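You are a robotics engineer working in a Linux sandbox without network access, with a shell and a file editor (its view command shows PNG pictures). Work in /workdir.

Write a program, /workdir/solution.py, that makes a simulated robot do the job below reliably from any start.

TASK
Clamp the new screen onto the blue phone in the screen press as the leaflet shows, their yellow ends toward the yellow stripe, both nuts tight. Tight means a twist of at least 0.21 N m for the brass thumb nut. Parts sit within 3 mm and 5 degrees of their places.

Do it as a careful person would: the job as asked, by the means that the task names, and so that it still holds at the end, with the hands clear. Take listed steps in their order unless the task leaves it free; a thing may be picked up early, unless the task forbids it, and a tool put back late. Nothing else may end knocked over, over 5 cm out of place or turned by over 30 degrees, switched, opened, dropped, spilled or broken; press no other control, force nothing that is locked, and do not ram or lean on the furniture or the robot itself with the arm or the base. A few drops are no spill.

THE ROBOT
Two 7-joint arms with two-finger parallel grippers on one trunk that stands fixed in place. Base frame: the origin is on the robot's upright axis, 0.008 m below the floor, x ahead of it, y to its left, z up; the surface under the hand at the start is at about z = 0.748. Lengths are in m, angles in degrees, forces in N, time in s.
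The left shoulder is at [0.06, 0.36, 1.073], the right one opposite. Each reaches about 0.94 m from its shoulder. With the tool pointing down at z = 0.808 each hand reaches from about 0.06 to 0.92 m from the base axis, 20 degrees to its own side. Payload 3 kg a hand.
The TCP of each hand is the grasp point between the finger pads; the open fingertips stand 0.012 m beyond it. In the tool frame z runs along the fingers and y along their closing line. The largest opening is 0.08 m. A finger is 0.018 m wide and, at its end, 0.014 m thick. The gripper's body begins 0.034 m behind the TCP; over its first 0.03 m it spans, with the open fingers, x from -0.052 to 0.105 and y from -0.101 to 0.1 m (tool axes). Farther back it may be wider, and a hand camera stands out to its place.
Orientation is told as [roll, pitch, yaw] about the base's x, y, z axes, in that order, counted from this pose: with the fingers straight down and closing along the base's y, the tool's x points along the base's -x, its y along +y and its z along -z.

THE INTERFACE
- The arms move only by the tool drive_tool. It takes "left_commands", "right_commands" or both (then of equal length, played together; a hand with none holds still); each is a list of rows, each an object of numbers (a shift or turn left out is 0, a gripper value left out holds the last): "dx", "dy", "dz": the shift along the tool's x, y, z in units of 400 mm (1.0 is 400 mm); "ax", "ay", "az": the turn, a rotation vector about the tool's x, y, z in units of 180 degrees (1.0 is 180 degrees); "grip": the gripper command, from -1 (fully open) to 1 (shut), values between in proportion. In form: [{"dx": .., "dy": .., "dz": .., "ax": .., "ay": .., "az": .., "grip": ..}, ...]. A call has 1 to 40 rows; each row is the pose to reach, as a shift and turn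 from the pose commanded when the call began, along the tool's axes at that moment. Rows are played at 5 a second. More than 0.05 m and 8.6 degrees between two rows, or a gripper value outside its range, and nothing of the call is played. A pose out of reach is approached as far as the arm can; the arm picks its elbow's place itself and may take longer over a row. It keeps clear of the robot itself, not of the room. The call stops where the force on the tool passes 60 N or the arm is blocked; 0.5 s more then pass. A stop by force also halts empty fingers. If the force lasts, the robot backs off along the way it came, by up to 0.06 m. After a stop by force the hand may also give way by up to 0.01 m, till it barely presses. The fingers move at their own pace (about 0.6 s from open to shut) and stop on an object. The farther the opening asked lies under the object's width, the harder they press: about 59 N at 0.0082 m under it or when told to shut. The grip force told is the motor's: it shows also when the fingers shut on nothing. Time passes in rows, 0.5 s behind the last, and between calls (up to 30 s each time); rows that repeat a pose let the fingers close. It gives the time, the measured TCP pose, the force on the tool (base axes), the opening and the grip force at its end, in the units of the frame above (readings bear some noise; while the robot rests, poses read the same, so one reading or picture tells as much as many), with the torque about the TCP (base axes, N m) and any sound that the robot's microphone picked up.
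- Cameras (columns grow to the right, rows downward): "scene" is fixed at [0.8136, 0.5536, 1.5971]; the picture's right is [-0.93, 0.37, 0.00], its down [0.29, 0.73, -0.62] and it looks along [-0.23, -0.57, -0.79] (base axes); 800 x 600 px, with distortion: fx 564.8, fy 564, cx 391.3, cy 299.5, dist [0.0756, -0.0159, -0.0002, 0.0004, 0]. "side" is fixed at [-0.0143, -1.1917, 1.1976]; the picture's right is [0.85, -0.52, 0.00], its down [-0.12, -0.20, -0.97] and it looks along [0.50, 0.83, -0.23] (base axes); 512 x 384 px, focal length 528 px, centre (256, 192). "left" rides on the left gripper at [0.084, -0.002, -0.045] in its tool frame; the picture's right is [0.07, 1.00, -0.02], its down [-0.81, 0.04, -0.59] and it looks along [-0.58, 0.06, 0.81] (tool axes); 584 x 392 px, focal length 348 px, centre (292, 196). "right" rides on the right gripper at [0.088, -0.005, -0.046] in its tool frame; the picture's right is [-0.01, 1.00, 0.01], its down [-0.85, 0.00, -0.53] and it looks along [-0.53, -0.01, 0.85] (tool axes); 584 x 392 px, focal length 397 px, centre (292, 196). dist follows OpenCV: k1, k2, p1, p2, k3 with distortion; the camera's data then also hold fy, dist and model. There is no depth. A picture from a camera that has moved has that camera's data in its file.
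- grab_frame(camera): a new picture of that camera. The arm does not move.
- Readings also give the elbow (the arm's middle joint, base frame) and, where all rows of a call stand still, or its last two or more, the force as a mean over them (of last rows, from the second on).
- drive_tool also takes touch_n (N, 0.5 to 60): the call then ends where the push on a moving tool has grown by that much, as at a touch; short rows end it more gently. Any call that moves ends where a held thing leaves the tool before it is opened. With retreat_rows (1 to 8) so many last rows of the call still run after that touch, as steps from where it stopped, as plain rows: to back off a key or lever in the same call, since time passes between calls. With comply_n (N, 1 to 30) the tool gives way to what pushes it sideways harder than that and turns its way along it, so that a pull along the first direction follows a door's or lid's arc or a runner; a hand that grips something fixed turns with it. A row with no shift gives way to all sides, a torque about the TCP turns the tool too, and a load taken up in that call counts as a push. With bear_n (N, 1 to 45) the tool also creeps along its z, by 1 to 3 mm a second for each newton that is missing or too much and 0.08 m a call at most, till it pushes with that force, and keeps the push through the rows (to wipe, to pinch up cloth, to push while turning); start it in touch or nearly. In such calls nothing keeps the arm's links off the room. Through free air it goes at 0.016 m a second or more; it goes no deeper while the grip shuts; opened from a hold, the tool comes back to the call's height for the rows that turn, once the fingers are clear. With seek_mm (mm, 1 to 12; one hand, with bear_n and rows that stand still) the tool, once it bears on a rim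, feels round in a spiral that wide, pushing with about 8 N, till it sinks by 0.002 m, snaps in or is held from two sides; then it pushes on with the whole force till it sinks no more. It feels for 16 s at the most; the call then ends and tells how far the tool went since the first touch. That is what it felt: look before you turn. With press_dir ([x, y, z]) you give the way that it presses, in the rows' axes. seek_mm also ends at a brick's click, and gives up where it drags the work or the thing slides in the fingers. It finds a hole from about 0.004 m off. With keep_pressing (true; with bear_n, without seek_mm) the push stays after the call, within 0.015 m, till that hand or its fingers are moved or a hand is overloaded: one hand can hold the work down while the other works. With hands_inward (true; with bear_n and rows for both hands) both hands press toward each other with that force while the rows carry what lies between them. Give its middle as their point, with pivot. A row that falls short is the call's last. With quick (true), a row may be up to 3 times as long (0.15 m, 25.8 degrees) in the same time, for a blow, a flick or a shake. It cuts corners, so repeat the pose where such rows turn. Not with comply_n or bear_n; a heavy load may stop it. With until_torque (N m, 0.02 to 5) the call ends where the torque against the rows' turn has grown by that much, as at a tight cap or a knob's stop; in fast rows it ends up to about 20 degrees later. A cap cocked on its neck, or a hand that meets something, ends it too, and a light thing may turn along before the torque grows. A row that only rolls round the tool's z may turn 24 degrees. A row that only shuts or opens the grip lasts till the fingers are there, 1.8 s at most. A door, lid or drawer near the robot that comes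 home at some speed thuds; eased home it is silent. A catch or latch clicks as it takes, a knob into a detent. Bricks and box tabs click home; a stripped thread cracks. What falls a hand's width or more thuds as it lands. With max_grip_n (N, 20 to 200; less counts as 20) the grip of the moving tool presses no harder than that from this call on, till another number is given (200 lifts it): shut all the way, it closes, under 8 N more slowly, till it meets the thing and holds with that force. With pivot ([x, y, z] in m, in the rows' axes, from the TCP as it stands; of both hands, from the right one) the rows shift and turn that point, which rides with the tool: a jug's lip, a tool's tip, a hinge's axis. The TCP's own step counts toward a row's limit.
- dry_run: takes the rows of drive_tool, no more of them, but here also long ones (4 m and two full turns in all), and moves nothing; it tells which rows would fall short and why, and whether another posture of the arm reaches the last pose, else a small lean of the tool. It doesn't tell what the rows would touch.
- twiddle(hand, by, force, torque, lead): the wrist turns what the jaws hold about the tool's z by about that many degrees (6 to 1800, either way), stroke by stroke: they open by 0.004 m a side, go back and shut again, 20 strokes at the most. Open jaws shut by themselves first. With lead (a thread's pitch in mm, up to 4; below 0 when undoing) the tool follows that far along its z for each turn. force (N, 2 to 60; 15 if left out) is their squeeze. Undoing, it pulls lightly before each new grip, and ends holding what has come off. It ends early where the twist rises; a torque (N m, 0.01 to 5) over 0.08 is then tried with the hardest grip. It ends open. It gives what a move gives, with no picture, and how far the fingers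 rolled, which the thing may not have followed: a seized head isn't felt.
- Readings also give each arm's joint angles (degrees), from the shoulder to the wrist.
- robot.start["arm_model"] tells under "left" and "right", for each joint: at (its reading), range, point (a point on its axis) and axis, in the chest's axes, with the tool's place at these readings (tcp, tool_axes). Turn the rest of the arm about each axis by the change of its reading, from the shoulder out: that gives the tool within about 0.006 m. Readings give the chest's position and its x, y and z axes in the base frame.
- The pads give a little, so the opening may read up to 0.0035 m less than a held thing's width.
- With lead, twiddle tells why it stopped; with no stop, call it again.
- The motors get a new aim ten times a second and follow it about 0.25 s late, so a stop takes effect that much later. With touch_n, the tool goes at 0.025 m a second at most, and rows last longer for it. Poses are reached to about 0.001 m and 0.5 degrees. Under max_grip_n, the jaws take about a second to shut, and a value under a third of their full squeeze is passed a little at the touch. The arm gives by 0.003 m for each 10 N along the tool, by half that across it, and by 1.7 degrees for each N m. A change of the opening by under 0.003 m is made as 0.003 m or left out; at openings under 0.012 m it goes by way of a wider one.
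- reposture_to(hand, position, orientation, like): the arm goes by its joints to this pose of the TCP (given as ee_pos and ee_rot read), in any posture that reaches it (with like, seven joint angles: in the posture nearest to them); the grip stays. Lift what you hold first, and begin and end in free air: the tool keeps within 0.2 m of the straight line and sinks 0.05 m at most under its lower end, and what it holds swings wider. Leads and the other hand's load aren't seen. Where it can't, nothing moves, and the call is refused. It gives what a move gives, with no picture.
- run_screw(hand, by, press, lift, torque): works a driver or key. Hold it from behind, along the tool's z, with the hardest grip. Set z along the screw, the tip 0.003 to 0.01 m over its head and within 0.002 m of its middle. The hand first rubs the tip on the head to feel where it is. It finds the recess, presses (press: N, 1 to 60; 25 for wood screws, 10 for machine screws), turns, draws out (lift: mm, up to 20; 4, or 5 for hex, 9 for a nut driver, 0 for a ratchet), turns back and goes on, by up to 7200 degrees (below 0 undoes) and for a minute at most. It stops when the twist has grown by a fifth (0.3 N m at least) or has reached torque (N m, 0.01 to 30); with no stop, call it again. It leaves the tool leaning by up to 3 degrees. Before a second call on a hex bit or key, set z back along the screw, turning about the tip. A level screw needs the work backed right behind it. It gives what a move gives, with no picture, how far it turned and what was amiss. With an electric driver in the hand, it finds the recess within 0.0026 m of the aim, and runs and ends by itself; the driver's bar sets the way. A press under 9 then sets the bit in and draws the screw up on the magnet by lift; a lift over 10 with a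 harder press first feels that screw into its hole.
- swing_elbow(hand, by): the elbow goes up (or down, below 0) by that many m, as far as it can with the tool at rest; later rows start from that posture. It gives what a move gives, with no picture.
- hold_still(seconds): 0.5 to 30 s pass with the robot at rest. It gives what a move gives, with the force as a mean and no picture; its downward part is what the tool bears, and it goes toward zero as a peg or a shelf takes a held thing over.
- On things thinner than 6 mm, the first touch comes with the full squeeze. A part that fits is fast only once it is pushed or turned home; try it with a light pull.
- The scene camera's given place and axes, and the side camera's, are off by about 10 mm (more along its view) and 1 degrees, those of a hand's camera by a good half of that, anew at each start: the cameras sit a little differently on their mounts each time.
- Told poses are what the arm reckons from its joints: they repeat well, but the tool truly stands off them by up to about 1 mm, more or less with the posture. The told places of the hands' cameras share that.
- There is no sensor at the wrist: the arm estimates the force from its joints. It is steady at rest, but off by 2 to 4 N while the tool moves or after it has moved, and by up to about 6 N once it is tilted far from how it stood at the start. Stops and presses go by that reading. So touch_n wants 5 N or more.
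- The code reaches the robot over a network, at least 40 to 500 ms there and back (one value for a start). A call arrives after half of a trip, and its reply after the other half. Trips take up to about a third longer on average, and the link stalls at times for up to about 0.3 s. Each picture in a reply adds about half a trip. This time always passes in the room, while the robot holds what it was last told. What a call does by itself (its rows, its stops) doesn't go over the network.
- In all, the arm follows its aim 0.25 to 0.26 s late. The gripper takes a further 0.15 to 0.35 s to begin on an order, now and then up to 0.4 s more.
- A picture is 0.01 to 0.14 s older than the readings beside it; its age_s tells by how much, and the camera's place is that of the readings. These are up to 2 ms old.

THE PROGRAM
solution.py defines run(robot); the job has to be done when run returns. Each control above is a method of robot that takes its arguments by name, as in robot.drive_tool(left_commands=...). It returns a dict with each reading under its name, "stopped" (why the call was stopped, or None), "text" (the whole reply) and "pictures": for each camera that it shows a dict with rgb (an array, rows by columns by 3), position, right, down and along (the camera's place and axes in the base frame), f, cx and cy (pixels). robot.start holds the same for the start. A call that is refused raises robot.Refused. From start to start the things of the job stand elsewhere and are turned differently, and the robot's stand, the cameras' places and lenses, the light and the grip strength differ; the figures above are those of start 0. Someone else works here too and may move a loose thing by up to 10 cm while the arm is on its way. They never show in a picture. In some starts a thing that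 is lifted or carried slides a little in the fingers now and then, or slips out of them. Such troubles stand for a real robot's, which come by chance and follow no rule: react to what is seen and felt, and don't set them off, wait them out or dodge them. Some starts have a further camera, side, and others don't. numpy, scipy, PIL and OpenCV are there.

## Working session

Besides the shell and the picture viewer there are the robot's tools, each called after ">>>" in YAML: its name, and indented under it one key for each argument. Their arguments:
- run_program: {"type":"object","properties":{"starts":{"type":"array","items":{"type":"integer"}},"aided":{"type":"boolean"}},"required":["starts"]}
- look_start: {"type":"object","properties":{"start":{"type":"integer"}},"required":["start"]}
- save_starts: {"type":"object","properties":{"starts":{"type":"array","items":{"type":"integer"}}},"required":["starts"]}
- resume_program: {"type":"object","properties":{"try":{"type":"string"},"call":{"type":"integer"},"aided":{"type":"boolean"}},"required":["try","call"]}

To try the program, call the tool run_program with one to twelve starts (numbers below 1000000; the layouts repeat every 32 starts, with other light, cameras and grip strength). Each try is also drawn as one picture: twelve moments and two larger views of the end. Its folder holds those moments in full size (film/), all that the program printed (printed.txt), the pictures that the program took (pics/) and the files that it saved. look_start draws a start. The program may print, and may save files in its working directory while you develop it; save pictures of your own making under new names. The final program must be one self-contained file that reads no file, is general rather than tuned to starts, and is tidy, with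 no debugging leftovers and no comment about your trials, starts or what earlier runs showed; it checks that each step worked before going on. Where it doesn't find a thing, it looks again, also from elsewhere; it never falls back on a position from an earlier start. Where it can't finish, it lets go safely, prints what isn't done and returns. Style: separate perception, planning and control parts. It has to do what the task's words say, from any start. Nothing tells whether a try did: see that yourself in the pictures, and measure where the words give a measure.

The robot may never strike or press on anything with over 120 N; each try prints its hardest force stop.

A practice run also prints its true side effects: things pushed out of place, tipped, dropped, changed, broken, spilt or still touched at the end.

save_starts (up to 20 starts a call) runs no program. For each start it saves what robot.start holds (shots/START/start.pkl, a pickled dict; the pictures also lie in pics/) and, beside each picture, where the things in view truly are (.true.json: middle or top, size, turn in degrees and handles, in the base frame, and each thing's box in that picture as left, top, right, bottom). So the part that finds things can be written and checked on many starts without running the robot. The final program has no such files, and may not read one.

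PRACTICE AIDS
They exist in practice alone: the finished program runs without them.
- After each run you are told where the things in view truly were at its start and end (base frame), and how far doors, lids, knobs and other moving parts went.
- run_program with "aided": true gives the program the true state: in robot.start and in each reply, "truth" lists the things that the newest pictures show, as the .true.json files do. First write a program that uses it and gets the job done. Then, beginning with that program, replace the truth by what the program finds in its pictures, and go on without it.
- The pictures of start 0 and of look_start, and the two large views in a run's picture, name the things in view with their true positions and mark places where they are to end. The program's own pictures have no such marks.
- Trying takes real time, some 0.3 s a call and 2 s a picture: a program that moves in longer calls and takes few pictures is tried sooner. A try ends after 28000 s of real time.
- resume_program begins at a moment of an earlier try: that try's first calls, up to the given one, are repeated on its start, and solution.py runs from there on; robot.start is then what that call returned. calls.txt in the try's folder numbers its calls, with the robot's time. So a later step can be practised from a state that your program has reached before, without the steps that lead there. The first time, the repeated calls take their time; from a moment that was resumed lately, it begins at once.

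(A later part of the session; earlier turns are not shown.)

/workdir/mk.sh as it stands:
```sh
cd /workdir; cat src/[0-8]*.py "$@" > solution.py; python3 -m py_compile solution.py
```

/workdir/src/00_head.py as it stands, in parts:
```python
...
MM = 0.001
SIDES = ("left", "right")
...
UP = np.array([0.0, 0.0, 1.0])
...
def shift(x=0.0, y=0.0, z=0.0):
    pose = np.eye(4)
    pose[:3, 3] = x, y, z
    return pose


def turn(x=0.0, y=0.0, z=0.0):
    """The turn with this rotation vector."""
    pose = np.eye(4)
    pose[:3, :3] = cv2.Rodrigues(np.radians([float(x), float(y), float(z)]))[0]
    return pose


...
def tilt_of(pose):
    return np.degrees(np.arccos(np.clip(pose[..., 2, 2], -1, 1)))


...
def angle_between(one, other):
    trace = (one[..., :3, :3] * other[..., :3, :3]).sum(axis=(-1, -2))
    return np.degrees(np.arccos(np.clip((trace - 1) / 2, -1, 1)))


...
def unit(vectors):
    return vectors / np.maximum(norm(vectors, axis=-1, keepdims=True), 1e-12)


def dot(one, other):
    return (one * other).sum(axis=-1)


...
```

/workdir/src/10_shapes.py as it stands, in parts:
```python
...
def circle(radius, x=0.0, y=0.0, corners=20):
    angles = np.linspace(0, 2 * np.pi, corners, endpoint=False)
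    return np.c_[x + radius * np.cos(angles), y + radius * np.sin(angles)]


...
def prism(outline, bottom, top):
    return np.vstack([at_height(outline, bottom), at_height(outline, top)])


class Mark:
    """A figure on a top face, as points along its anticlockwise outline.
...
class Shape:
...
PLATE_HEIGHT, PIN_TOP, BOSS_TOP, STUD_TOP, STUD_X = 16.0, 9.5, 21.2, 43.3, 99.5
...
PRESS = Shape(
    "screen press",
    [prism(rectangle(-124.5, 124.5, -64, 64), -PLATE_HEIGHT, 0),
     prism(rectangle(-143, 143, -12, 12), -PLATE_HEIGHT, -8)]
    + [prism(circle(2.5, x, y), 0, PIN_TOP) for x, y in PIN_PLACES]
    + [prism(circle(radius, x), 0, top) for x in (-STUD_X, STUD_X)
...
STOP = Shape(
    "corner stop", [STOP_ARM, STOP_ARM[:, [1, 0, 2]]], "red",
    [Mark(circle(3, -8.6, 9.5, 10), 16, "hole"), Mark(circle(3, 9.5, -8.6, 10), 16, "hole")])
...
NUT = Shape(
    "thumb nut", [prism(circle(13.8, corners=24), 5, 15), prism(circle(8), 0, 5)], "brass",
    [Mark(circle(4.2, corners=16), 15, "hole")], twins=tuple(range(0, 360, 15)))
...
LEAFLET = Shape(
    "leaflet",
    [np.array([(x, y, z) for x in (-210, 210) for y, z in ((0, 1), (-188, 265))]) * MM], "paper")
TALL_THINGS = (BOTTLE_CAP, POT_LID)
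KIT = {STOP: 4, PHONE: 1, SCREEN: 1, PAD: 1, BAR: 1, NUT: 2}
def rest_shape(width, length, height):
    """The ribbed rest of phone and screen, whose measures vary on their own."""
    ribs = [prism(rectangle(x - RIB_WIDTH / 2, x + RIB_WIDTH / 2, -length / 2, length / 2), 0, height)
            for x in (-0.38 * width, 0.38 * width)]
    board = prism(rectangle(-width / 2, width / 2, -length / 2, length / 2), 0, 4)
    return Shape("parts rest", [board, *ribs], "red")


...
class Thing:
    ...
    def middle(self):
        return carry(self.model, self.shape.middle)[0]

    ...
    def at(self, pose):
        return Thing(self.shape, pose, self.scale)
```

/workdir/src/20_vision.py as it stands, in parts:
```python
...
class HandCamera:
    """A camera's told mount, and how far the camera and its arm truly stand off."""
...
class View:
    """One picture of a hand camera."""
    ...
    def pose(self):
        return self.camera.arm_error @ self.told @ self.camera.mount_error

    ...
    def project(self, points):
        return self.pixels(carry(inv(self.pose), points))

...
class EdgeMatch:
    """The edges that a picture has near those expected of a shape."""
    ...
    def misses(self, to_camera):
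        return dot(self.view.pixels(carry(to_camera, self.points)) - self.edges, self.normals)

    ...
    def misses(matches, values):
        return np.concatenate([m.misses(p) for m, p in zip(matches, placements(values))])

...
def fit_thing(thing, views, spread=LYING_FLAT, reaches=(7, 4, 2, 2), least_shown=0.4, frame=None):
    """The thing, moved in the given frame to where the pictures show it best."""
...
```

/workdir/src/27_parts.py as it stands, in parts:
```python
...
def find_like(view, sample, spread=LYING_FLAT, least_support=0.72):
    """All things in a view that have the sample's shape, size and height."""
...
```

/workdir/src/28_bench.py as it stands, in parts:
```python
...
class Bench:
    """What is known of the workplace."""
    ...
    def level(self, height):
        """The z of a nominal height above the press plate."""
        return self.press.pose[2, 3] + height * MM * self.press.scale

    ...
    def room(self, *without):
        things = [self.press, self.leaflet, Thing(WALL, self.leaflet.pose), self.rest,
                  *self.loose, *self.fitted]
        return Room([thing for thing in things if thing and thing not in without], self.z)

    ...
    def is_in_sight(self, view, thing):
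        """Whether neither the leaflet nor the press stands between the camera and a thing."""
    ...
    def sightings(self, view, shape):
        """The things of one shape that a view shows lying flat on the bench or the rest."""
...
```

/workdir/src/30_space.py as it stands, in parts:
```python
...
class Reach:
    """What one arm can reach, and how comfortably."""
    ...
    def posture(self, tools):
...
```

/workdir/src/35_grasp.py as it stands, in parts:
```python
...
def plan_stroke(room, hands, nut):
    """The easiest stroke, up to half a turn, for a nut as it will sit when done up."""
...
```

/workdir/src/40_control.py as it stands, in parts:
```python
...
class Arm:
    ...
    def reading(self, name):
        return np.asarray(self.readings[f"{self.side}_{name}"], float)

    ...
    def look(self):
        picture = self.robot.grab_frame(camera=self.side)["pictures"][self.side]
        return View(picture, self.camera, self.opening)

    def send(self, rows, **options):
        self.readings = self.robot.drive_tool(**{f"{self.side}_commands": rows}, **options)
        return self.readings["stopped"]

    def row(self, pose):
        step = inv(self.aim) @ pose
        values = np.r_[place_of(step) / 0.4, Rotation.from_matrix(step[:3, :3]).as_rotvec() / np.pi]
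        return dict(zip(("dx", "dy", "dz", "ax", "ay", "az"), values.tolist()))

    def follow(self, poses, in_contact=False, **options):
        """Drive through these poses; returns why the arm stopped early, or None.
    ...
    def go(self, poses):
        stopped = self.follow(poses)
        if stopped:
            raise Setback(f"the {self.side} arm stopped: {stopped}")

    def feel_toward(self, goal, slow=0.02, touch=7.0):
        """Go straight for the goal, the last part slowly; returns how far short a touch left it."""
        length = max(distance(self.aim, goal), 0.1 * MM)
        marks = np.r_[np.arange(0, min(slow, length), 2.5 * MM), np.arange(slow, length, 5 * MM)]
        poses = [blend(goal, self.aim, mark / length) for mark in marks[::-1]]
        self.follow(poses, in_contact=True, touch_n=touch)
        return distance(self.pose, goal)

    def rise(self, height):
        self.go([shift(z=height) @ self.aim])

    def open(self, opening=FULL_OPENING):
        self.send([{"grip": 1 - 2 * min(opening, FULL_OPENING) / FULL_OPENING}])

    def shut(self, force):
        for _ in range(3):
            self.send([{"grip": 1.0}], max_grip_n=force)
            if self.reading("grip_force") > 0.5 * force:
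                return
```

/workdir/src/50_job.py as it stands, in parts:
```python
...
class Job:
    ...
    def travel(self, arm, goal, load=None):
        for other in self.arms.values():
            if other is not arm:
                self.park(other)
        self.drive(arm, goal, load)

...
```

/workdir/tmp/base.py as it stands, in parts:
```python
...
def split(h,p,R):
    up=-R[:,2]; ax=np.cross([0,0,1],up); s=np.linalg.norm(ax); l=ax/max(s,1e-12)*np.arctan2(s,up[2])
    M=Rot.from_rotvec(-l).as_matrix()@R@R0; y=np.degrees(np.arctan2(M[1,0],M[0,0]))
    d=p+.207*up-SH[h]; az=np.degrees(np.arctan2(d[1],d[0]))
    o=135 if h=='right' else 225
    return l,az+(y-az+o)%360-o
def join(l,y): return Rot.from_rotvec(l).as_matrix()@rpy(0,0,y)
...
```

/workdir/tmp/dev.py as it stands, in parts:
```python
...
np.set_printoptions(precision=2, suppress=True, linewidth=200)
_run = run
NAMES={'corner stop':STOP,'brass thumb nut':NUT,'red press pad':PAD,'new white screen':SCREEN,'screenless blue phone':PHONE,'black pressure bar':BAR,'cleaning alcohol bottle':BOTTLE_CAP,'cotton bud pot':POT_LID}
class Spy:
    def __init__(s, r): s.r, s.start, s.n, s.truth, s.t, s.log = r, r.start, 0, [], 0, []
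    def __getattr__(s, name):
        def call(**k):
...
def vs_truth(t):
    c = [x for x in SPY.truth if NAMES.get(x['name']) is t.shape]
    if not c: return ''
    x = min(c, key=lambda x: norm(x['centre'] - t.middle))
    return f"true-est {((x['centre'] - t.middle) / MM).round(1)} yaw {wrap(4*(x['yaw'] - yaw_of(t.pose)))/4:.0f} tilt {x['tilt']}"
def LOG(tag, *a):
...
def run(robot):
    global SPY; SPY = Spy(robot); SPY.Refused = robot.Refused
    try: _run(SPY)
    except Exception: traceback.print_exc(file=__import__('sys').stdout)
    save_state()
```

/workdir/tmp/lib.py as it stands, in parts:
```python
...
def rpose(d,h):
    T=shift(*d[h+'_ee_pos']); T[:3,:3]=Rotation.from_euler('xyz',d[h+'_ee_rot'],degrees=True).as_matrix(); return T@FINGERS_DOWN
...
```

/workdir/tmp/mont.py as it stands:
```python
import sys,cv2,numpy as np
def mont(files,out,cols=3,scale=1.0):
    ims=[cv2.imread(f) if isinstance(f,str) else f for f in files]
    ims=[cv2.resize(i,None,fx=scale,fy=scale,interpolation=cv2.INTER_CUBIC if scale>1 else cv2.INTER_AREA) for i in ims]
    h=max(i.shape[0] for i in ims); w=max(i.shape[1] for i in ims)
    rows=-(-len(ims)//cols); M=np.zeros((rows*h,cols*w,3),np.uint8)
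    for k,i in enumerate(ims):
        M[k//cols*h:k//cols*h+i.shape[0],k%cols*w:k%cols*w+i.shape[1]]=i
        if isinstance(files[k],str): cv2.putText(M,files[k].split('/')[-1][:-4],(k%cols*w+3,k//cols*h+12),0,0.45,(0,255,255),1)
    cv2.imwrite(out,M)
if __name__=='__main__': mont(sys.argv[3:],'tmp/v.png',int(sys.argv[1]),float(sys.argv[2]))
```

View /workdir/runs/010_start21/film.png

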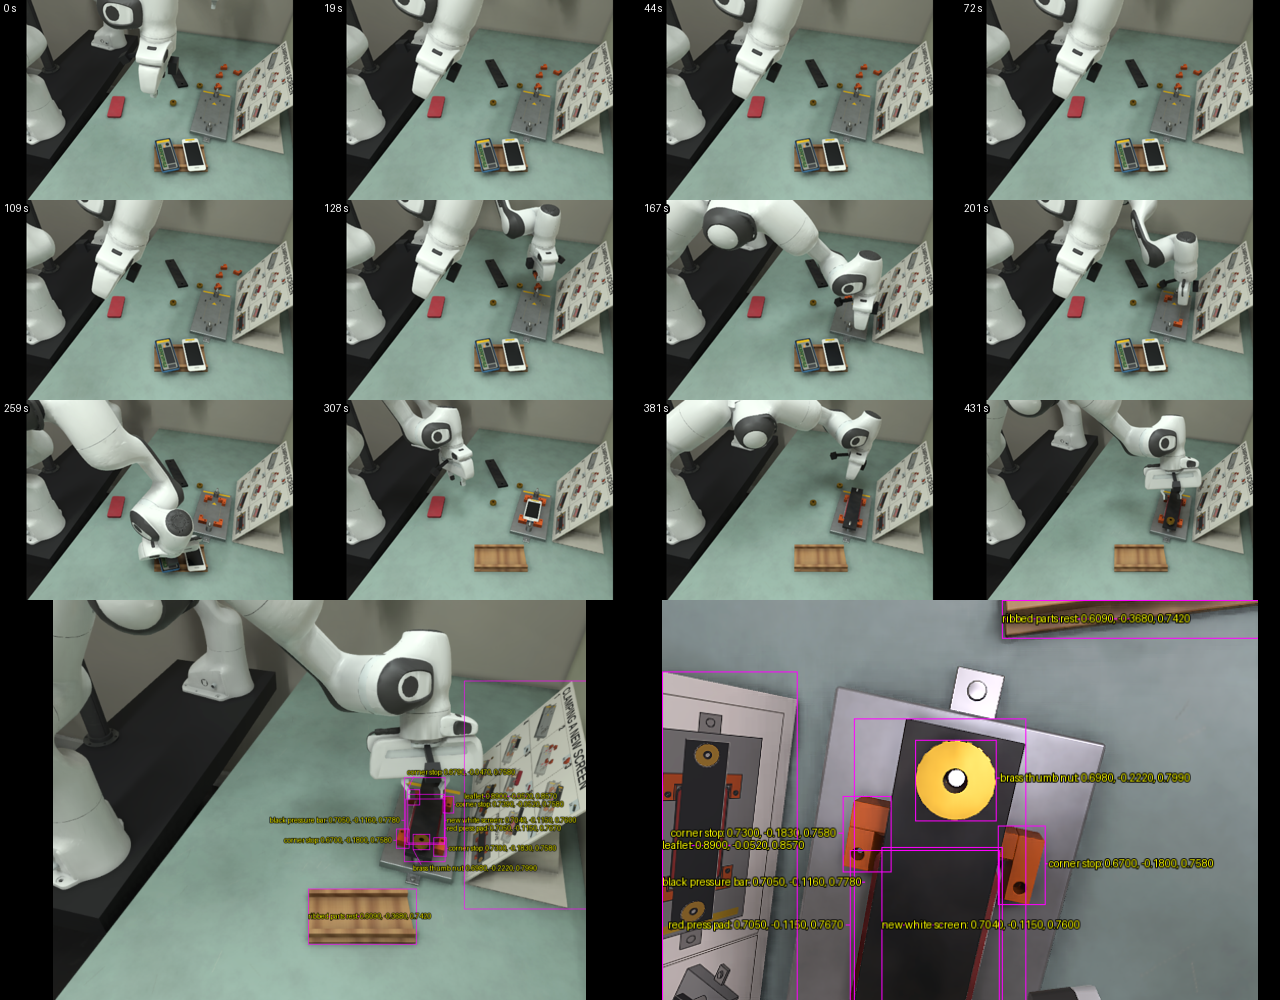

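```bash
cd /workdir && cat > tmp/resume.py <<'E'
def restore(robot, path):
    S = pickle.load(open(path, 'rb'))
    st = dict(S['start']); st.update({k: v for k, v in robot.start.items() if k != 'pictures'}); robot.start = st
    job = Job(robot)
    for s, a in job.arms.items(): vars(a.camera).update(S['cams'][s])
    sh = {x.name: x for x in (*KIT, *TALL_THINGS, PRESS, LEAFLET)}
    th = lambda t: t and Thing(sh.get(t[0]) or rest_shape(*t[3] / MM), t[1], t[2])
    B = job.bench = Bench.__new__(Bench); b = S['bench']
    B.press, B.leaflet, B.rest, B.loose, B.fitted = th(b['press']), th(b['leaflet']), th(b['rest']), [th(t) for t in b['loose']], [th(t) for t in b['fitted']]
    return job
E
cat > tmp/x.py <<'E'
def _run(robot):
    job = restore(robot, '/workdir/runs/010_start21/state.pkl'); B = job.bench
    for k, (nut, T) in enumerate(zip([t for t in B.fitted if t.shape is NUT][::-1], (.15, .35))):
        down = nut.at(shift(z=B.level(BOSS_TOP + 10) - nut.pose[2, 3]) @ nut.pose)
        st = plan_stroke(B.room(nut), job.hands, down); arm = job.arms[st.side]
        print(st.side, len(st.tools), st.cost, 180 - tilt_of(st.tools[0]))
        arm.open(st.width + .008); job.travel(arm, shift(z=.03) @ st.tools[0]); print(arm.feel_toward(st.tools[0]))
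        def yaw():
            arm.look(); c = [x for x in SPY.truth if 'nut' in x['name'] and norm(x['centre'] - nut.middle) < .03]
            return (c[0]['yaw'], c[0]['foot_top_z'][0]) if c else None
        for i in range(16):
            arm.shut(50); m0 = arm.reading('moment'); f0 = arm.reading('wrist_force')
            s = arm.follow(st.tools[1:], in_contact=True, until_torque=T)
            m1 = arm.reading('moment'); f1 = arm.reading('wrist_force'); a = angle_between(arm.pose, st.tools[0])
            print(i, SPY.t, round(a), m0[2], m1[2], f0, f1, yaw() if s or i % 4 == 0 else '')
            if s and i > 9:
                for j in range(14 if k == 0 else 2):
                    ax = shift(*nut.middle)
                    arm.follow([ax @ turn(z=-3) @ inv(ax) @ arm.aim], in_contact=True)
                    print('    ', round(angle_between(arm.pose, st.tools[0]), 1), arm.reading('moment'), yaw() if j % 2 else '')
                arm.open(st.width + .008); print('released', arm.reading('moment'), yaw()); break
            arm.open(st.width + .008)
            arm.go(st.tools[:max(1, int(a / 7.5))][::-1])
        arm.rise(.03)
E
sh mk.sh tmp/dev.py tmp/resume.py tmp/x.py; tail -3 runs/010_start21/calls.txt | cut -c1-200
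```

```text
216 428.0 s drive_tool
217 430.4 s drive_tool
218 430.9 s grab_frame
```

>>> resume_program:
  try: "010_start21"
  call: 217
  aided: true

```text
start 21: the program ran to its end; ended at 837 s after 175 calls; force stops 0; side effects: the hand isn't clear of press nut; picture: runs/011_start21/film.png
truly, at the start (base frame, m): corner stop middle [0.81, 0.228, 0.741], turned -120.0 degrees; corner stop middle [0.714, 0.076, 0.741], turned -59.0 degrees; corner stop middle [0.717, 0.178, 0.741], turned -79.0 degrees; corner stop middle [0.737, 0.26, 0.741], turned -79.0 degrees; screenless blue phone middle [0.563, -0.381, 0.755], turned -63.0 degrees; new white screen middle [0.654, -0.352, 0.753], turned -70.0 degrees; red press pad middle [0.286, -0.179, 0.737], turned 103.0 degrees; black pressure bar middle [0.493, 0.148, 0.737], turned -62.0 degrees; brass thumb nut middle [0.528, -0.095, 0.74], turned 172.0 degrees; brass thumb nut middle [0.63, 0.06, 0.74], turned -169.0 degrees; ribbed parts rest middle [0.609, -0.368, 0.742], turned -75.0 degrees; cleaning alcohol bottle middle [0.708, -0.627, 0.803], turned 40.0 degrees
truly, at the end (base frame, m): corner stop middle [0.679, -0.047, 0.758], turned 86.0 degrees; corner stop middle [0.73, -0.183, 0.758], turned -94.0 degrees; corner stop middle [0.67, -0.18, 0.758], turned 176.0 degrees; corner stop middle [0.739, -0.052, 0.758], turned -4.0 degrees; screenless blue phone middle [0.705, -0.115, 0.754], turned -94.0 degrees; new white screen middle [0.704, -0.115, 0.76], turned -94.0 degrees; red press pad middle [0.705, -0.115, 0.767], turned 86.0 degrees; black pressure bar middle [0.705, -0.116, 0.778], turned 86.0 degrees; brass thumb nut middle [0.698, -0.222, 0.793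], turned 172.0 degrees; brass thumb nut middle [0.712, -0.009, 0.791], turned 66.0 degrees; leaflet middle [0.89, -0.052, 0.857], turned -93.0 degrees; ribbed parts rest middle [0.609, -0.368, 0.742], turned -75.0 degrees
180 -0.01 -0.19 [-1.7  0.7  1. ] [ 3.   2.  -0.7] (-68.0, 0.788)
5 511.9 180 0.04 -0.11 [-0.8 -1.6 -0.1] [2.  2.1 1.5] 
6 529.7 180 -0.06 -0.01 [-1.4 -3.5  1.3] [ 1.6 -0.1 -1.3] 
7 546.6 179 0.03 0.01 [-1.4 -1.6  0.2] [ 2.9 -0.5 -0.1] 
   [51] stopped: stopped in row 8 (right hand): the torque grew by the amount asked; the commanded pose is now the measured one
8 560.2 48 -0.19 -0.04 [-1.4 -0.3 -0.3] [-1.3  0.1  0.6] (61.0, 0.786)
   [56] stopped: stopped in row 3 (right hand): the torque grew by the amount asked; the commanded pose is now the measured one
9 568.5 17 -0.13 0.08 [-0.4 -0.6  0.2] [-1.9 -0.1  0.2] (44.0, 0.786)
10 581.4 180 -0.07 0.01 [-3.3 -0.1  0.5] [ 2.6 -0.4  0.2] 
   [67] stopped: stopped in row 3 (right hand): the torque grew by the amount asked; the commanded pose is now the measured one
11 593.0 8 -0.17 -0.07 [-0.8  0.5  1.4] [-2.5 -0.4  0.3] (-146.0, 0.786)
     11.3 [ 0.32  0.07 -0.04] 
     14.5 [ 0.17 -0.1  -0.06] (-152.0, 0.785)
     17.4 [ 0.16 -0.12 -0.08] 
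     20.3 [ 0.27 -0.1  -0.01] (-158.0, 0.785)
     23.5 [ 0.21 -0.25 -0.1 ] 
     26.5 [ 0.16 -0.21 -0.06] (-164.0, 0.785)
     29.4 [-0.12 -0.05 -0.08] 
     32.2 [-0.01 -0.27 -0.07] (-170.0, 0.785)
     35.5 [ 0.16 -0.06 -0.14] 
     38.4 [ 0.12 -0.13 -0.11] (-176.0, 0.785)
     41.3 [ 0.14  0.07 -0.15] 
     44.3 [ 0.09 -0.27 -0.14] (178.0, 0.785)
     47.5 [ 0.09 -0.21 -0.14] 
     50.3 [ 0.15 -0.03 -0.08] (172.0, 0.785)
released [ 0.15 -0.01 -0.09] (172.0, 0.785)
left 25 3.3333333333333335 0.0
0.00047312838665720795
0 641.5 180 -0.09 0.0 [-3.   0.7  3.2] [0.7 3.7 2.5] (103.0, 0.79)
1 658.7 180 -0.03 -0.09 [ 3.3  0.  -0.1] [2.7 2.  0.9] 
2 675.2 180 0.06 -0.04 [1.7 1.3 0. ] [-0.2  2.4  2. ] 
3 693.2 180 -0.13 -0.05 [ 1.1 -1.   1.4] [3.9 2.8 1.3] 
4 712.3 180 -0.12 0.06 [1.1 0.  1.3] [0.8 5.6 2.5] (102.0, 0.787)
5 730.1 180 -0.04 0.01 [ 0.6 -0.1  2.5] [ 2.6  2.5 -0.3] 
6 746.9 180 -0.11 -0.15 [ 1.1 -2.   3.4] [-1.1  4.1  1.8] 
7 764.3 180 -0.12 -0.06 [2.5 1.2 2.1] [-0.2  3.   1.2] 
8 781.4 179 -0.1 -0.15 [ 0.9 -0.9  0.1] [4.  3.1 2.4] (102.0, 0.784)
9 799.3 180 0.16 -0.06 [-1.  -1.   1.7] [0.1 2.6 0.1] 
10 816.1 180 -0.02 -0.19 [-0.9 -1.8  1.2] [4.6 1.4 0.9] 
   [168] stopped: stopped in row 6 (left hand): the torque grew by the amount asked; the commanded pose is now the measured one
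11 829.3 41 -0.13 -0.23 [ 1.8 -1.4  1.3] [ 2.9 -1.8  3. ] (65.0, 0.783)
     43.9 [ 0.18  0.31 -0.1 ] 
     47.4 [-0.04  0.1  -0.06] (65.0, 0.783)
released [-0.09  0.03  0.01] (66.0, 0.783)
```

```bash
cd /workdir && tail -12 runs/011_start21/calls.txt | cut -c1-100; cat > tmp/x.py <<'E'
def _run(robot):
    job = restore(robot, '/workdir/runs/010_start21/state.pkl'); B = job.bench
    nut = [t for t in B.fitted if t.shape is NUT][0]; arm = job.arms['left']; home = arm.aim; print(arm.opening)
    def yaw():
        arm.look(); c = [x for x in SPY.truth if 'nut' in x['name'] and norm(x['centre'] - nut.middle) < .03]
        return (c[0]['yaw'], c[0]['foot_top_z'][0]) if c else None
    arm.shut(20); print(arm.reading('grip_force'), arm.opening)
    for j in range(14):
        arm.follow([arm.aim @ turn(z=a) for a in (1, 2, 3, 4)], in_contact=True)
        print('    ', round(angle_between(arm.pose, home), 1), arm.reading('moment')[2], yaw() if j > 4 else '')
    for force in (20, 35, 200):
        arm.open(.038); arm.go([home]); arm.shut(force); print('force', arm.reading('grip_force'), arm.opening)
        for T in (.25, .35, .5, .7, 1., 1.5, 2.2):
            p = arm.pose
            s = arm.follow([arm.aim @ turn(z=a) for a in range(2, 17, 2)], in_contact=True, until_torque=T)
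            print(T, round(angle_between(arm.pose, p), 1), arm.reading('moment')[2], yaw())
            if not s: break
    print(arm.readings['text'])
    arm.open(.038); arm.rise(.1)
E
sh mk.sh tmp/dev.py tmp/resume.py tmp/x.py
```

```text
381 818.3 s drive_tool
382 823.5 s drive_tool
383 825.1 s drive_tool
384 826.8 s drive_tool
385 829.3 s drive_tool
386 829.7 s grab_frame
387 831.1 s drive_tool
388 832.2 s drive_tool
389 832.6 s grab_frame
390 834.6 s drive_tool
391 835.0 s grab_frame
392 836.4 s drive_tool
```

>>> resume_program:
  try: "011_start21"
  call: 383
  aided: true

```text
start 21: the program ran to its end; ended at 901 s after 53 calls; force stops 0; side effects: none; picture: runs/012_start21/film.png
truly, at the start (base frame, m): corner stop middle [0.81, 0.228, 0.741], turned -120.0 degrees; corner stop middle [0.714, 0.076, 0.741], turned -59.0 degrees; corner stop middle [0.717, 0.178, 0.741], turned -79.0 degrees; corner stop middle [0.737, 0.26, 0.741], turned -79.0 degrees; screenless blue phone middle [0.563, -0.381, 0.755], turned -63.0 degrees; new white screen middle [0.654, -0.352, 0.753], turned -70.0 degrees; red press pad middle [0.286, -0.179, 0.737], turned 103.0 degrees; black pressure bar middle [0.493, 0.148, 0.737], turned -62.0 degrees; brass thumb nut middle [0.528, -0.095, 0.74], turned 172.0 degrees; brass thumb nut middle [0.63, 0.06, 0.74], turned -169.0 degrees; ribbed parts rest middle [0.609, -0.368, 0.742], turned -75.0 degrees; cleaning alcohol bottle middle [0.708, -0.627, 0.803], turned 40.0 degrees
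truly, at the end (base frame, m): corner stop middle [0.679, -0.047, 0.758], turned 86.0 degrees; corner stop middle [0.73, -0.183, 0.758], turned -94.0 degrees; corner stop middle [0.67, -0.18, 0.758], turned 176.0 degrees; corner stop middle [0.739, -0.052, 0.758], turned -4.0 degrees; screenless blue phone middle [0.705, -0.115, 0.754], turned -94.0 degrees; new white screen middle [0.704, -0.115, 0.76], turned -94.0 degrees; red press pad middle [0.705, -0.115, 0.767], turned 86.0 degrees; black pressure bar middle [0.705, -0.116, 0.778], turned 86.0 degrees; brass thumb nut middle [0.698, -0.222, 0.793], turned 172.0 degrees; brass thumb nut middle [0.712, -0.009, 0.791], turned 48.0 degrees; leaflet middle [0.89, -0.052, 0.857], turned -93.0 degrees; ribbed parts rest middle [0.609, -0.368, 0.742], turned -75.0 degrees
0.0374
18.6 0.0299
     4.2 -0.17 
     8.0 -0.14 
     12.0 -0.04 
     16.2 0.06 
     19.9 -0.04 
     23.8 -0.07 (79.0, 0.783)
     27.9 0.02 (75.0, 0.783)
     32.0 0.04 (71.0, 0.783)
     35.9 -0.02 (67.0, 0.783)
     40.0 0.08 (66.0, 0.783)
     43.9 -0.08 (66.0, 0.783)
     48.1 -0.05 (66.0, 0.783)
     51.7 0.24 (64.0, 0.783)
     55.4 0.16 (62.0, 0.783)
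force 17.8 0.0295
0.25 16.0 -0.04 (62.0, 0.783)
force 30.7 0.0292
   [33] stopped: stopped in row 3 (left hand): the torque grew by the amount asked; the commanded pose is now the measured one
0.25 2.2 0.02 (61.0, 0.783)
0.35 15.7 0.0 (61.0, 0.783)
force 63.1 0.0288
   [42] stopped: stopped in row 3 (left hand): the torque grew by the amount asked; the commanded pose is now the measured one
0.25 3.7 0.0 (56.0, 0.783)
   [44] stopped: stopped in row 4 (left hand): the torque grew by the amount asked; the commanded pose is now the measured one
0.35 3.0 0.2 (52.0, 0.783)
   [46] stopped: stopped in row 2 (left hand): the torque grew by the amount asked; the commanded pose is now the measured one
0.5 0.2 0.16 (51.0, 0.783)
   [48] stopped: stopped in row 4 (left hand): the torque grew by the amount asked; the commanded pose is now the measured one
0.7 4.4 0.05 (48.0, 0.783)
1.0 15.8 0.09 (48.0, 0.783)
t: 897.4
left_ee_pos: [0.7133, -0.0078, 0.7982]
left_ee_rot: [0.1, 0.3, 44.7]
left_wrist_force: [1.6, -0.1, 1.8]
left_moment: [-0.17, -0.22, 0.09]
left_opening: 0.0292
left_grip_force: 63.3
left_joint angles: [-116.3, -75.5, 120.9, 67.7, 63.4, 68.8, 49.8]
left_elbow: [0.2639, 0.107, 1.1109]
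right_ee_pos: [0.4194, -0.4193, 1.08]
right_ee_rot: [0.0, 22.2, 0.1]
right_wrist_force: [-2.4, -0.6, 0.2]
right_moment: [0.11, -0.06, -0.07]
right_opening: 0.0378
right_grip_force: 0.0
right_joint angles: [-31.5, -19.9, 21.7, 134.4, 2.6, 85.9, -13.1]
right_elbow: [0.0458, -0.3159, 1.3961]
left joints allow a turn about the tool's z of: [270.0, -70.0]
chest position: [-0.0, 0.0003, 1.0728]
chest axes: [[1.0, 0.0, 0.0], [0.0, 1.0, 0.0], [0.0, 0.0, 1.0]]
```

```bash
cd /workdir && cut -c1-70 runs/012_start21/printed.txt | head -60
```

```text
0.0374
18.6 0.0299
     4.2 -0.17 
     8.0 -0.14 
     12.0 -0.04 
     16.2 0.06 
     19.9 -0.04 
     23.8 -0.07 (79.0, 0.783)
     27.9 0.02 (75.0, 0.783)
     32.0 0.04 (71.0, 0.783)
     35.9 -0.02 (67.0, 0.783)
     40.0 0.08 (66.0, 0.783)
     43.9 -0.08 (66.0, 0.783)
     48.1 -0.05 (66.0, 0.783)
     51.7 0.24 (64.0, 0.783)
     55.4 0.16 (62.0, 0.783)
force 17.8 0.0295
0.25 16.0 -0.04 (62.0, 0.783)
force 30.7 0.0292
   [33] stopped: stopped in row 3 (left hand): the torque grew by the 
0.25 2.2 0.02 (61.0, 0.783)
0.35 15.7 0.0 (61.0, 0.783)
force 63.1 0.0288
   [42] stopped: stopped in row 3 (left hand): the torque grew by the 
0.25 3.7 0.0 (56.0, 0.783)
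   [44] stopped: stopped in row 4 (left hand): the torque grew by the 
0.35 3.0 0.2 (52.0, 0.783)
   [46] stopped: stopped in row 2 (left hand): the torque grew by the 
0.5 0.2 0.16 (51.0, 0.783)
   [48] stopped: stopped in row 4 (left hand): the torque grew by the 
0.7 4.4 0.05 (48.0, 0.783)
1.0 15.8 0.09 (48.0, 0.783)
t: 897.4
left_ee_pos: [0.7133, -0.0078, 0.7982]
left_ee_rot: [0.1, 0.3, 44.7]
left_wrist_force: [1.6, -0.1, 1.8]
left_moment: [-0.17, -0.22, 0.09]
left_opening: 0.0292
left_grip_force: 63.3
left_joint angles: [-116.3, -75.5, 120.9, 67.7, 63.4, 68.8, 49.8]
left_elbow: [0.2639, 0.107, 1.1109]
right_ee_pos: [0.4194, -0.4193, 1.08]
right_ee_rot: [0.0, 22.2, 0.1]
right_wrist_force: [-2.4, -0.6, 0.2]
right_moment: [0.11, -0.06, -0.07]
right_opening: 0.0378
right_grip_force: 0.0
right_joint angles: [-31.5, -19.9, 21.7, 134.4, 2.6, 85.9, -13.1]
right_elbow: [0.0458, -0.3159, 1.3961]
left joints allow a turn about the tool's z of: [270.0, -70.0]
chest position: [-0.0, 0.0003, 1.0728]
chest axes: [[1.0, 0.0, 0.0], [0.0, 1.0, 0.0], [0.0, 0.0, 1.0]]
```

```bash
cd /workdir && cat > tmp/elbow.py <<'E'
from lib import *
for r in sys.argv[1:]:
    S=pickle.load(open(f'runs/{r}/state.pkl','rb')); last={}
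    for n,name,d in S['log']:
        if 'left_elbow' not in d: continue
        for h in SIDES:
            R=Reach(h,S['start']); T=rpose(d,h); po=R.posture(T); line=unit(po.wrist-R.shoulder); e=np.array(d[h+'_elbow'])-R.shoulder; e-=line*dot(e,line); up=unit(UP-line*line[2])
            sw=np.degrees(np.arctan2(dot(np.cross(up,e),line),dot(up,e)))
            if abs(sw-last.get(h,0))>14: last[h]=sw; print(r[:3],n,h,'swing',round(sw),np.round(d[h+'_joint angles']),'model',round(float(po.bend)),round(float(po.roll)),round(float(po.slack),3))
print(S['start']['arm_model']['left']['range'])
E
python3 tmp/elbow.py 010_start21 011_start21
```

```text
010 31 left swing -17 [21. 60. 17. 52. -1. 73. 10.] model 74 5 0.016
010 37 left swing 5 [-20. -17.  16. 135.   3.  81. -20.] model 80 -16 0.293
010 43 right swing 18 [ 17.  53.  21.  64. -34.  79. -48.] model 75 -55 0.04
010 48 right swing -8 [-26. -18.  23. 136.   5.  77. -26.] model 77 -21 0.298
010 50 left swing -18 [  5.  65.  17.  53. -28.  68.  -6.] model 65 -11 0.02
010 58 left swing -40 [  -2.   57.   45.   78.  -42.   62. -106.] model 53 -126 0.077
010 67 left swing 13 [-37. -18.  42. 138.  11.  69. -44.] model 68 -34 0.31
010 69 right swing 29 [ 14.  64.  27.  60. -19.  56.   6.] model 55 -6 0.03
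010 77 right swing 14 [  1.  48.  15.  92. -21.  37.  31.] model 35 21 0.116
010 85 right swing -6 [-24. -19.  15. 134.   1.  86. -11.] model 86 -7 0.291
010 86 left swing -34 [ -6.  62.  36.  66. -48.  81. -43.] model 72 -55 0.047
010 110 left swing -53 [  20.   79.   50.   51.  -63.   63. -120.] model 50 -136 0.022
010 118 left swing -27 [-106.   28.  119.  137.  -21.   72.  -12.] model 68 -32 0.308
010 124 right swing 9 [-22.  32.  15. 126.  14.  36.  42.] model 39 34 0.246
010 153 right swing -7 [ 22. -12.  33. 165. -22.  38. -30.] model 40 -23 0.449
010 157 right swing 11 [ 15.  21.  28. 155. -62.  41.  -1.] model 32 -8 0.408
010 169 right swing -5 [-22. -19.  13. 135.   1.  86. -10.] model 86 -7 0.293
010 170 left swing 18 [-100.  -22.  131.  120.    5.   64.  -34.] model 65 -21 0.224
010 178 left swing 37 [-117.  -56.  137.   79.   56.   62.   64.] model 48 81 0.082
010 187 left swing -37 [-120.   38.  122.  133.  -26.   94.   19.] model 85 -7 0.293
010 188 right swing 22 [ 18.  58.  23.  67. -15.  67.  40.] model 66 30 0.045
010 208 right swing 38 [ -18.   50.   44.  116.  -36.   44. -117.] model 38 -151 0.213
010 217 right swing 12 [  4.  34.  20. 102. -44.  52. -51.] model 47 -58 0.154
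011 1 left swing -38 [-120.   38.  122.  133.  -26.   94.   19.] model 86 -7 0.291
011 2 right swing 33 [ -25.   47.   42.  101.  -40.   48. -170.] model 40 -194 0.153
011 15 right swing 9 [  1.  41.  12. 102. -13.  38. -28.] model 37 -36 0.15
011 18 right swing 29 [ -20.   48.   36.  100.  -38.   44. -148.] model 37 -171 0.15
011 21 right swing 11 [ -1.  42.  14. 102. -15.  38. -42.] model 37 -51 0.15
011 24 right swing 32 [ -22.   49.   38.  100.  -42.   45. -169.] model 37 -194 0.152
011 26 right swing 9 [  2.  41.  11. 102. -11.  38. -30.] model 37 -37 0.15
011 30 right swing 28 [ -19.   47.   34.  101.  -37.   44. -150.] model 37 -172 0.15
011 33 right swing 8 [  3.  41.  10. 103. -11.  37. -30.] model 37 -36 0.151
011 36 right swing 28 [ -19.   47.   34.  101.  -37.   44. -149.] model 37 -172 0.151
011 39 right swing 8 [  3.  41.  10. 102. -10.  38. -30.] model 37 -36 0.15
011 42 right swing 28 [ -19.   47.   34.  101.  -37.   43. -150.] model 37 -172 0.152
011 45 right swing 7 [  3.  41.  10. 102. -10.  37. -30.] model 37 -36 0.15
011 48 right swing 28 [ -19.   47.   34.  101.  -36.   43. -150.] model 37 -172 0.151
011 61 right swing 7 [  4.  41.   9. 102. -10.  37. -30.] model 37 -37 0.15
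011 64 right swing 27 [ -18.   47.   34.  101.  -36.   43. -150.] model 37 -172 0.151
011 94 right swing -7 [-28. -18.  20. 134.   3.  83. -18.] model 83 -12 0.292
011 96 left swing 46 [-120.  -65.  132.   70.   48.   64.   80.] model 54 101 0.058
011 104 left swing 60 [-116.  -76.  121.   68.   63.   69.   77.] model 52 101 0.054
011 106 left swing 43 [-123.  -67.  137.   69.   45.   60.  -77.] model 52 -57 0.054
011 109 left swing 59 [-116.  -74.  122.   68.   62.   68.   54.] model 52 78 0.055
011 112 left swing 44 [-123.  -67.  137.   69.   46.   61.  -77.] model 52 -57 0.054
011 116 left swing 60 [-116.  -75.  121.   68.   63.   68.   76.] model 52 101 0.054
011 118 left swing 45 [-122.  -67.  136.   69.   47.   61.  -77.] model 52 -57 0.054
011 122 left swing 61 [-116.  -76.  120.   68.   64.   69.   76.] model 52 101 0.054
011 124 left swing 44 [-123.  -67.  136.   69.   47.   62.  -77.] model 52 -57 0.054
011 129 left swing 60 [-116.  -75.  121.   68.   63.   68.   76.] model 52 100 0.054
011 131 left swing 44 [-123.  -67.  137.   69.   46.   61.  -77.] model 52 -57 0.053
011 134 left swing 59 [-116.  -75.  122.   68.   62.   68.   54.] model 52 78 0.054
011 137 left swing 45 [-123.  -67.  136.   69.   47.   62.  -77.] model 53 -57 0.053
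011 140 left swing 60 [-116.  -75.  121.   68.   63.   68.   54.] model 52 79 0.054
011 143 left swing 45 [-122.  -68.  136.   69.   47.   62.  -77.] model 52 -58 0.053
011 147 left swing 61 [-116.  -76.  121.   68.   64.   69.   76.] model 52 101 0.054
011 149 left swing 46 [-122.  -68.  135.   69.   48.   62.  -78.] model 52 -57 0.054
011 154 left swing 61 [-116.  -76.  120.   68.   64.   69.   76.] model 52 100 0.054
011 156 left swing 44 [-122.  -67.  136.   69.   47.   61.  -77.] model 52 -57 0.054
011 159 left swing 60 [-116.  -75.  122.   68.   62.   68.   54.] model 52 78 0.055
011 162 left swing 45 [-122.  -68.  135.   69.   48.   62.  -77.] model 52 -57 0.054
011 165 left swing 60 [-116.  -75.  122.   68.   63.   68.   54.] model 51 78 0.055
[[-164.0, 164.0], [-99.0, 99.0], [-164.0, 164.0], [6.0, 174.0], [-164.0, 164.0], [-33.0, 179.0], [-209.0, 119.0]]
```

```bash
cd /workdir && cat >> tmp/lib.py <<'E'

class Run:
    def __init__(s,r):
        s.dir=glob.glob(f'/workdir/runs/{r}')[0]; S=s.S=pickle.load(open(s.dir+'/state.pkl','rb')); s.cams={}
        for h in SIDES: s.cams[h]=HandCamera.__new__(HandCamera); vars(s.cams[h]).update(S['cams'][h])
        sh={x.name:x for x in (*KIT,*TALL_THINGS,PRESS,LEAFLET)}; th=lambda t:t and Thing(sh.get(t[0]) or rest_shape(*t[3]/MM),t[1],t[2])
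        B=s.B=Bench.__new__(Bench); b=S['bench']
        B.press,B.leaflet,B.rest,B.loose,B.fitted=th(b['press']),th(b['leaflet']),th(b['rest']),[th(t) for t in b['loose']],[th(t) for t in b['fitted']]
        s.hands=[(Reach(h,S['start']),s.cams[h].mount) for h in SIDES]
    def readings(s,n): return ([s.S['start']]+[d for k,name,d in s.S['log'] if k<=n and 'left_ee_pos' in d])[-1]
    def view(s,n):
        f=[f for f in glob.glob(f'{s.dir}/pics/{n:03d}_*.png') if 'left' in f or 'right' in f][0]; h='left' if 'left' in f else 'right'
        p=json.load(open(f[:-3]+'json')); p['rgb']=cv2.imread(f)[...,::-1].copy(); d=s.readings(n)
        v=View(p,s.cams[h],d[h+'_opening']); v.tool=s.cams[h].arm_error@rpose(d,h); return v
E
cat > tmp/t.py <<'E'
from lib import *
from scipy.optimize import minimize
R=Run('010*'); B=R.B; sc=B.press.scale
def stop(p):
    h,i,c,t,hx,hy=p; A=np.array([(x,y,z) for x in (-h,h) for y,z in ((h,0),(h,t),(i+c,t),(i,t-4),(i,0))])*MM
    return Shape('s',[A,A[:,[1,0,2]]],'red',[Mark(circle(3,-hx,hy,10),t,'hole'),Mark(circle(3,hy,-hx,10),t,'hole')])
def nut(p):
    r,b,t,hr=p; return Shape('n',[prism(circle(r,corners=24),b,t)],'brass',[Mark(circle(hr,corners=16),t,'hole')])
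for sh,mk,p0,groups in ((STOP,stop,(15.7,1.3,2.4,16,8.6,9.5),((51,53,56),(70,72,75),(87,89,92),(103,105,108))),(NUT,nut,(13.8,5,15,4.2),((189,191),(205,207)))):
    C=[]
    for g in groups:
        vs=[R.view(n) for n in g[:2]]; f=min(B.sightings(vs[0],sh),key=lambda f:norm(vs[0].project(f.middle[None])[0]-vs[0].centre)); f.pose[2,3]=B.z; C.append((f,vs))
    def cost(p):
        S=mk(p); tot=[]
        for f,vs in C:
            t=fit_thing(Thing(S,f.pose,sc),vs,(15,15,0,0,0,20,0),(4,3))
            for v in vs: tc=inv(v.pose)@t.model; tot.append(EdgeMatch(v,S,tc,3).misses(tc))
        return np.log1p(np.concatenate(tot)**2).mean()
    p=np.array(p0); c=cost(p); print(c)
    for st in (.4,.2,.1,.1,.05):
        for i in range(len(p)):
            for d in (-st,st):
                while True:
                    q=p.copy(); q[i]+=d; k=cost(q)
                    if k<c: p,c=q,k
                    else: break
    print(p,c)
ims=[R.view(n).rgb[...,::-1] for n in (56,60,75,78,142,145,159,162,194,197,210,213)]
mont(ims,'tmp/v.png',4,.75)
E
python3 tmp/t.py
```

```text
Traceback (most recent call last):
  File "/workdir/tmp/t.py", line 12, in <module>
    vs=[R.view(n) for n in g[:2]]; f=min(B.sightings(vs[0],sh),key=lambda f:norm(vs[0].project(f.middle[None])[0]-vs[0].centre)); f.pose[2,3]=B.z; C.append((f,vs))
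                                     ~~~^^^^^^^^^^^^^^^^^^^^^^^^^^^^^^^^^^^^^^^^^^^^^^^^^^^^^^^^^^^^^^^^^^^^^^^^^^^^^^^^^^^^^^^^
ValueError: min() iterable argument is empty
```

View /workdir/tmp/v.png

```text
The path /workdir/tmp/v.png does not exist. Please provide a valid path.
```

```bash
cd /workdir && cat runs/010*/pics/051_*.json | tr -d ' \n' | cut -c1-500; cat > tmp/u.py <<'E'
from lib import *
R=Run('010*'); B=R.B; sc=B.press.scale
for sh,ns in ((STOP,(51,70,87,103)),(NUT,(189,205))):
  for n in ns:
    v=R.view(n); F=find_like(v,Thing(sh,shift(z=B.z),sc),least_support=.2); print(n,[(f.middle,round(f.support,2),B.is_in_sight(v,f)) for f in F])
E
python3 tmp/u.py
```

```text
{"position":[0.6724,-0.0561,0.9725],"right":[0.7971,0.6011,0.057],"down":[0.5644,-0.7754,0.2832],"along":[0.2145,-0.1935,-0.9574],"f":389.9,"cx":292.0,"cy":196.0,"age_s":0.015}
51 []Traceback (most recent call last):
  File "/workdir/tmp/u.py", line 5, in <module>
    v=R.view(n); F=find_like(v,Thing(sh,shift(z=B.z),sc),least_support=.2); print(n,[(f.middle,round(f.support,2),B.is_in_sight(v,f)) for f in F])
  File "/workdir/tmp/lib.py", line 44, in view
    f=[f for f in glob.glob(f'{s.dir}/pics/{n:03d}_*.png') if 'left' in f or 'right' in f][0]; h='left' if 'left' in f else 'right'
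      ~~~~~~~~~~~~~~~~~~~~~~~~~~~~~~~~~~~~~~~~~~~~~~~~~~~~~~~~~~~~~~~~~~~~~~~~~~~~~~~~~~~~^^^
IndexError: list index out of range
```

```bash
cd /workdir && python3 - <<'E'
p='tmp/lib.py'; s=open(p).read()
s=s.replace("f=[f for f in glob.glob(f'{s.dir}/pics/{n:03d}_*.png') if 'left' in f or 'right' in f][0]; h='left' if 'left' in f else 'right'","fs=sorted((f for f in glob.glob(f'{s.dir}/pics/*.png') if '/000_' not in f),key=lambda f:int(f.split('/')[-1].split('_')[0])); g=[k for k,name,d in s.S['log'] if name=='grab_frame']; f=fs[g.index(n)]; h='left' if 'left' in f else 'right'; assert len(fs)==len(g),(len(fs),len(g))")
open(p,'w').write(s)
E
python3 tmp/t.py
```

```text
0.4453072824067124
[15.55  1.3   0.05 15.5   8.55  9.5 ] 0.22142023230890306
0.494372822008774
[13.75  3.85 14.7   4.3 ] 0.3091026546563316
```

View /workdir/tmp/v.png

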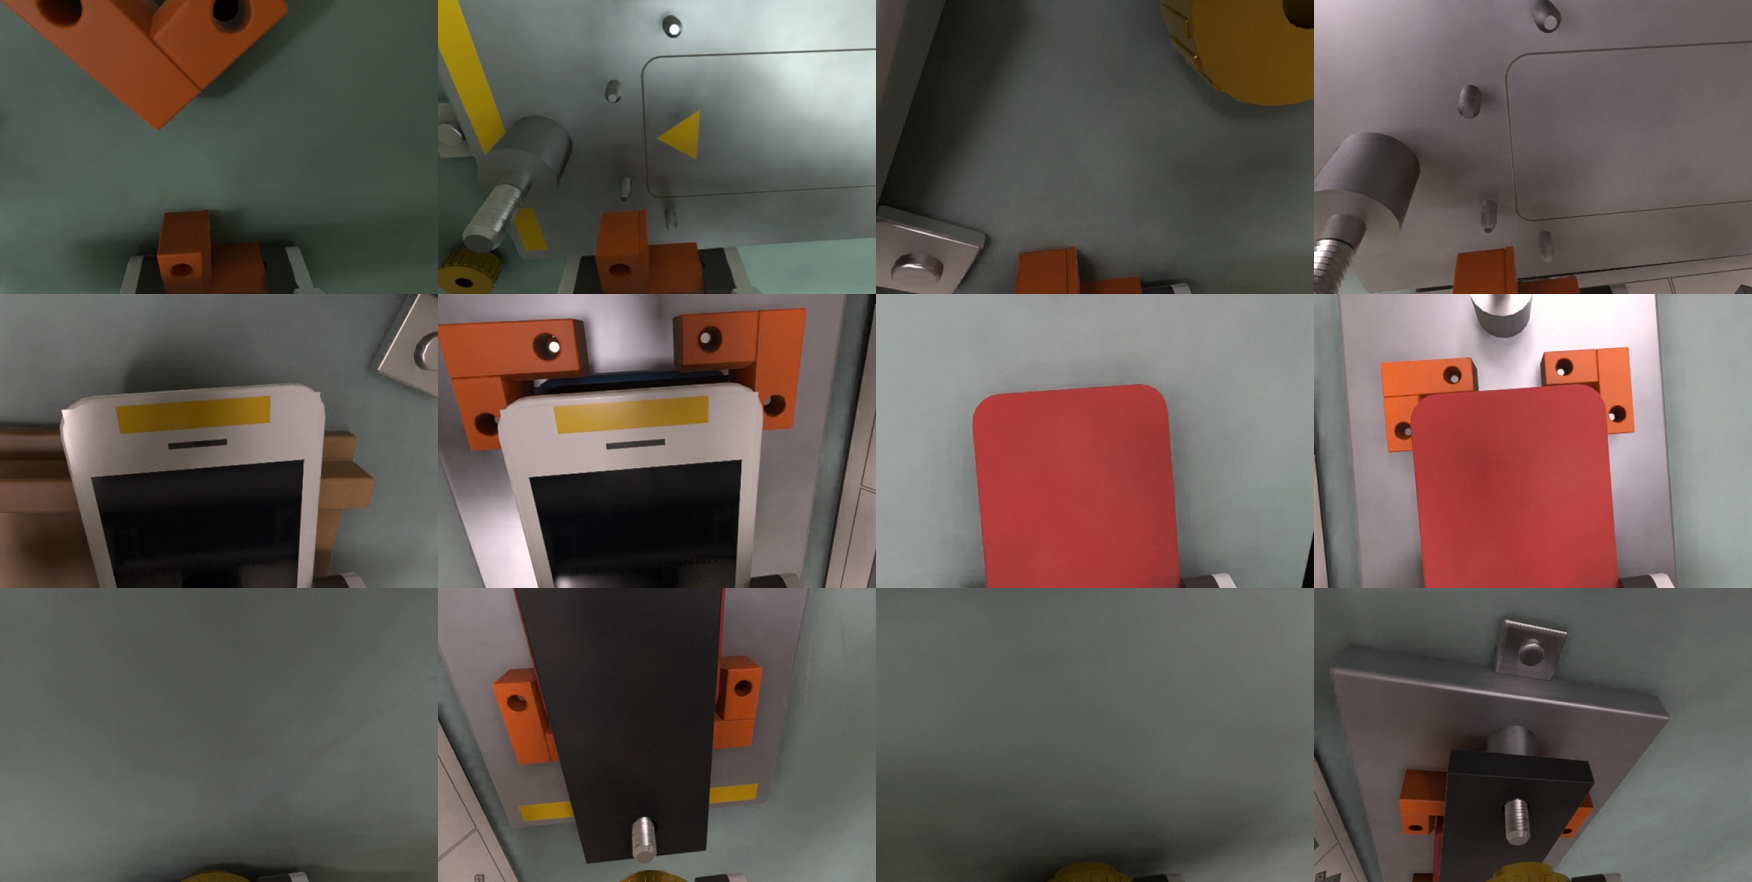

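```bash
cd /workdir && rm -f tmp/v.png; python3 - <<'E'
p='tmp/dev.py'; s=open(p).read()
s=s.replace("_run = run\n","_run = run\nimport builtins\n_log = open('log.txt', 'w')\ndef print(*a, **k): builtins.print(' '.join(' '.join(map(str, a)).split()), file=_log, flush=True)\n")
s=s.replace("traceback.print_exc(file=__import__('sys').stdout)","traceback.print_exc(file=_log); traceback.print_exc(limit=-2, file=__import__('sys').stdout); _log.flush()").replace("true-est","T")
open(p,'w').write(s)
E
cat > tmp/x.py <<'E'
def _run(robot):
    job = restore(robot, '/workdir/runs/010_start21/state.pkl'); B = job.bench
    nut = [t for t in B.fitted if t.shape is NUT][0]; arm = job.arms['left']; home = arm.aim
    def yaw():
        arm.look(); c = [x for x in SPY.truth if 'nut' in x['name'] and norm(x['centre'] - nut.middle) < .03]
        return 67 - c[0]['yaw']
    for T in (.2, .25, .3, .35, .4, .5, .6, .2, .3, .4, .5, .6):
        arm.shut(200); y0 = yaw(); p = arm.pose
        arm.follow([arm.aim @ turn(z=-y0 - 4)], in_contact=True)
        s = arm.send([arm.row(arm.aim @ turn(z=a)) for a in range(1, 41)], until_torque=T); arm.aim = arm.pose
        y1 = yaw(); print('R', T, bool(s), 'past', y1, 'slip', round(angle_between(arm.pose, p) - (y1 - y0), 1), arm.reading('moment')[2], arm.opening)
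        arm.follow([arm.aim @ turn(z=-50)], in_contact=True); arm.open(.038); arm.go([home])
    for T in (.25, .3, .4):
        arm.readings = robot.twiddle(hand='left', by=180, force=20, torque=T, lead=1.3); arm.aim = arm.pose
        print('R twiddle', T, 'past', yaw(), arm.readings['text'].splitlines()[0][:200])
        arm.go([home]); arm.shut(200); arm.follow([arm.aim @ turn(z=-50)], in_contact=True); arm.open(.038); arm.go([home])
    arm.open(.038); arm.rise(.1)
E
sh mk.sh tmp/dev.py tmp/resume.py tmp/x.py
```

```text
(no output)
```

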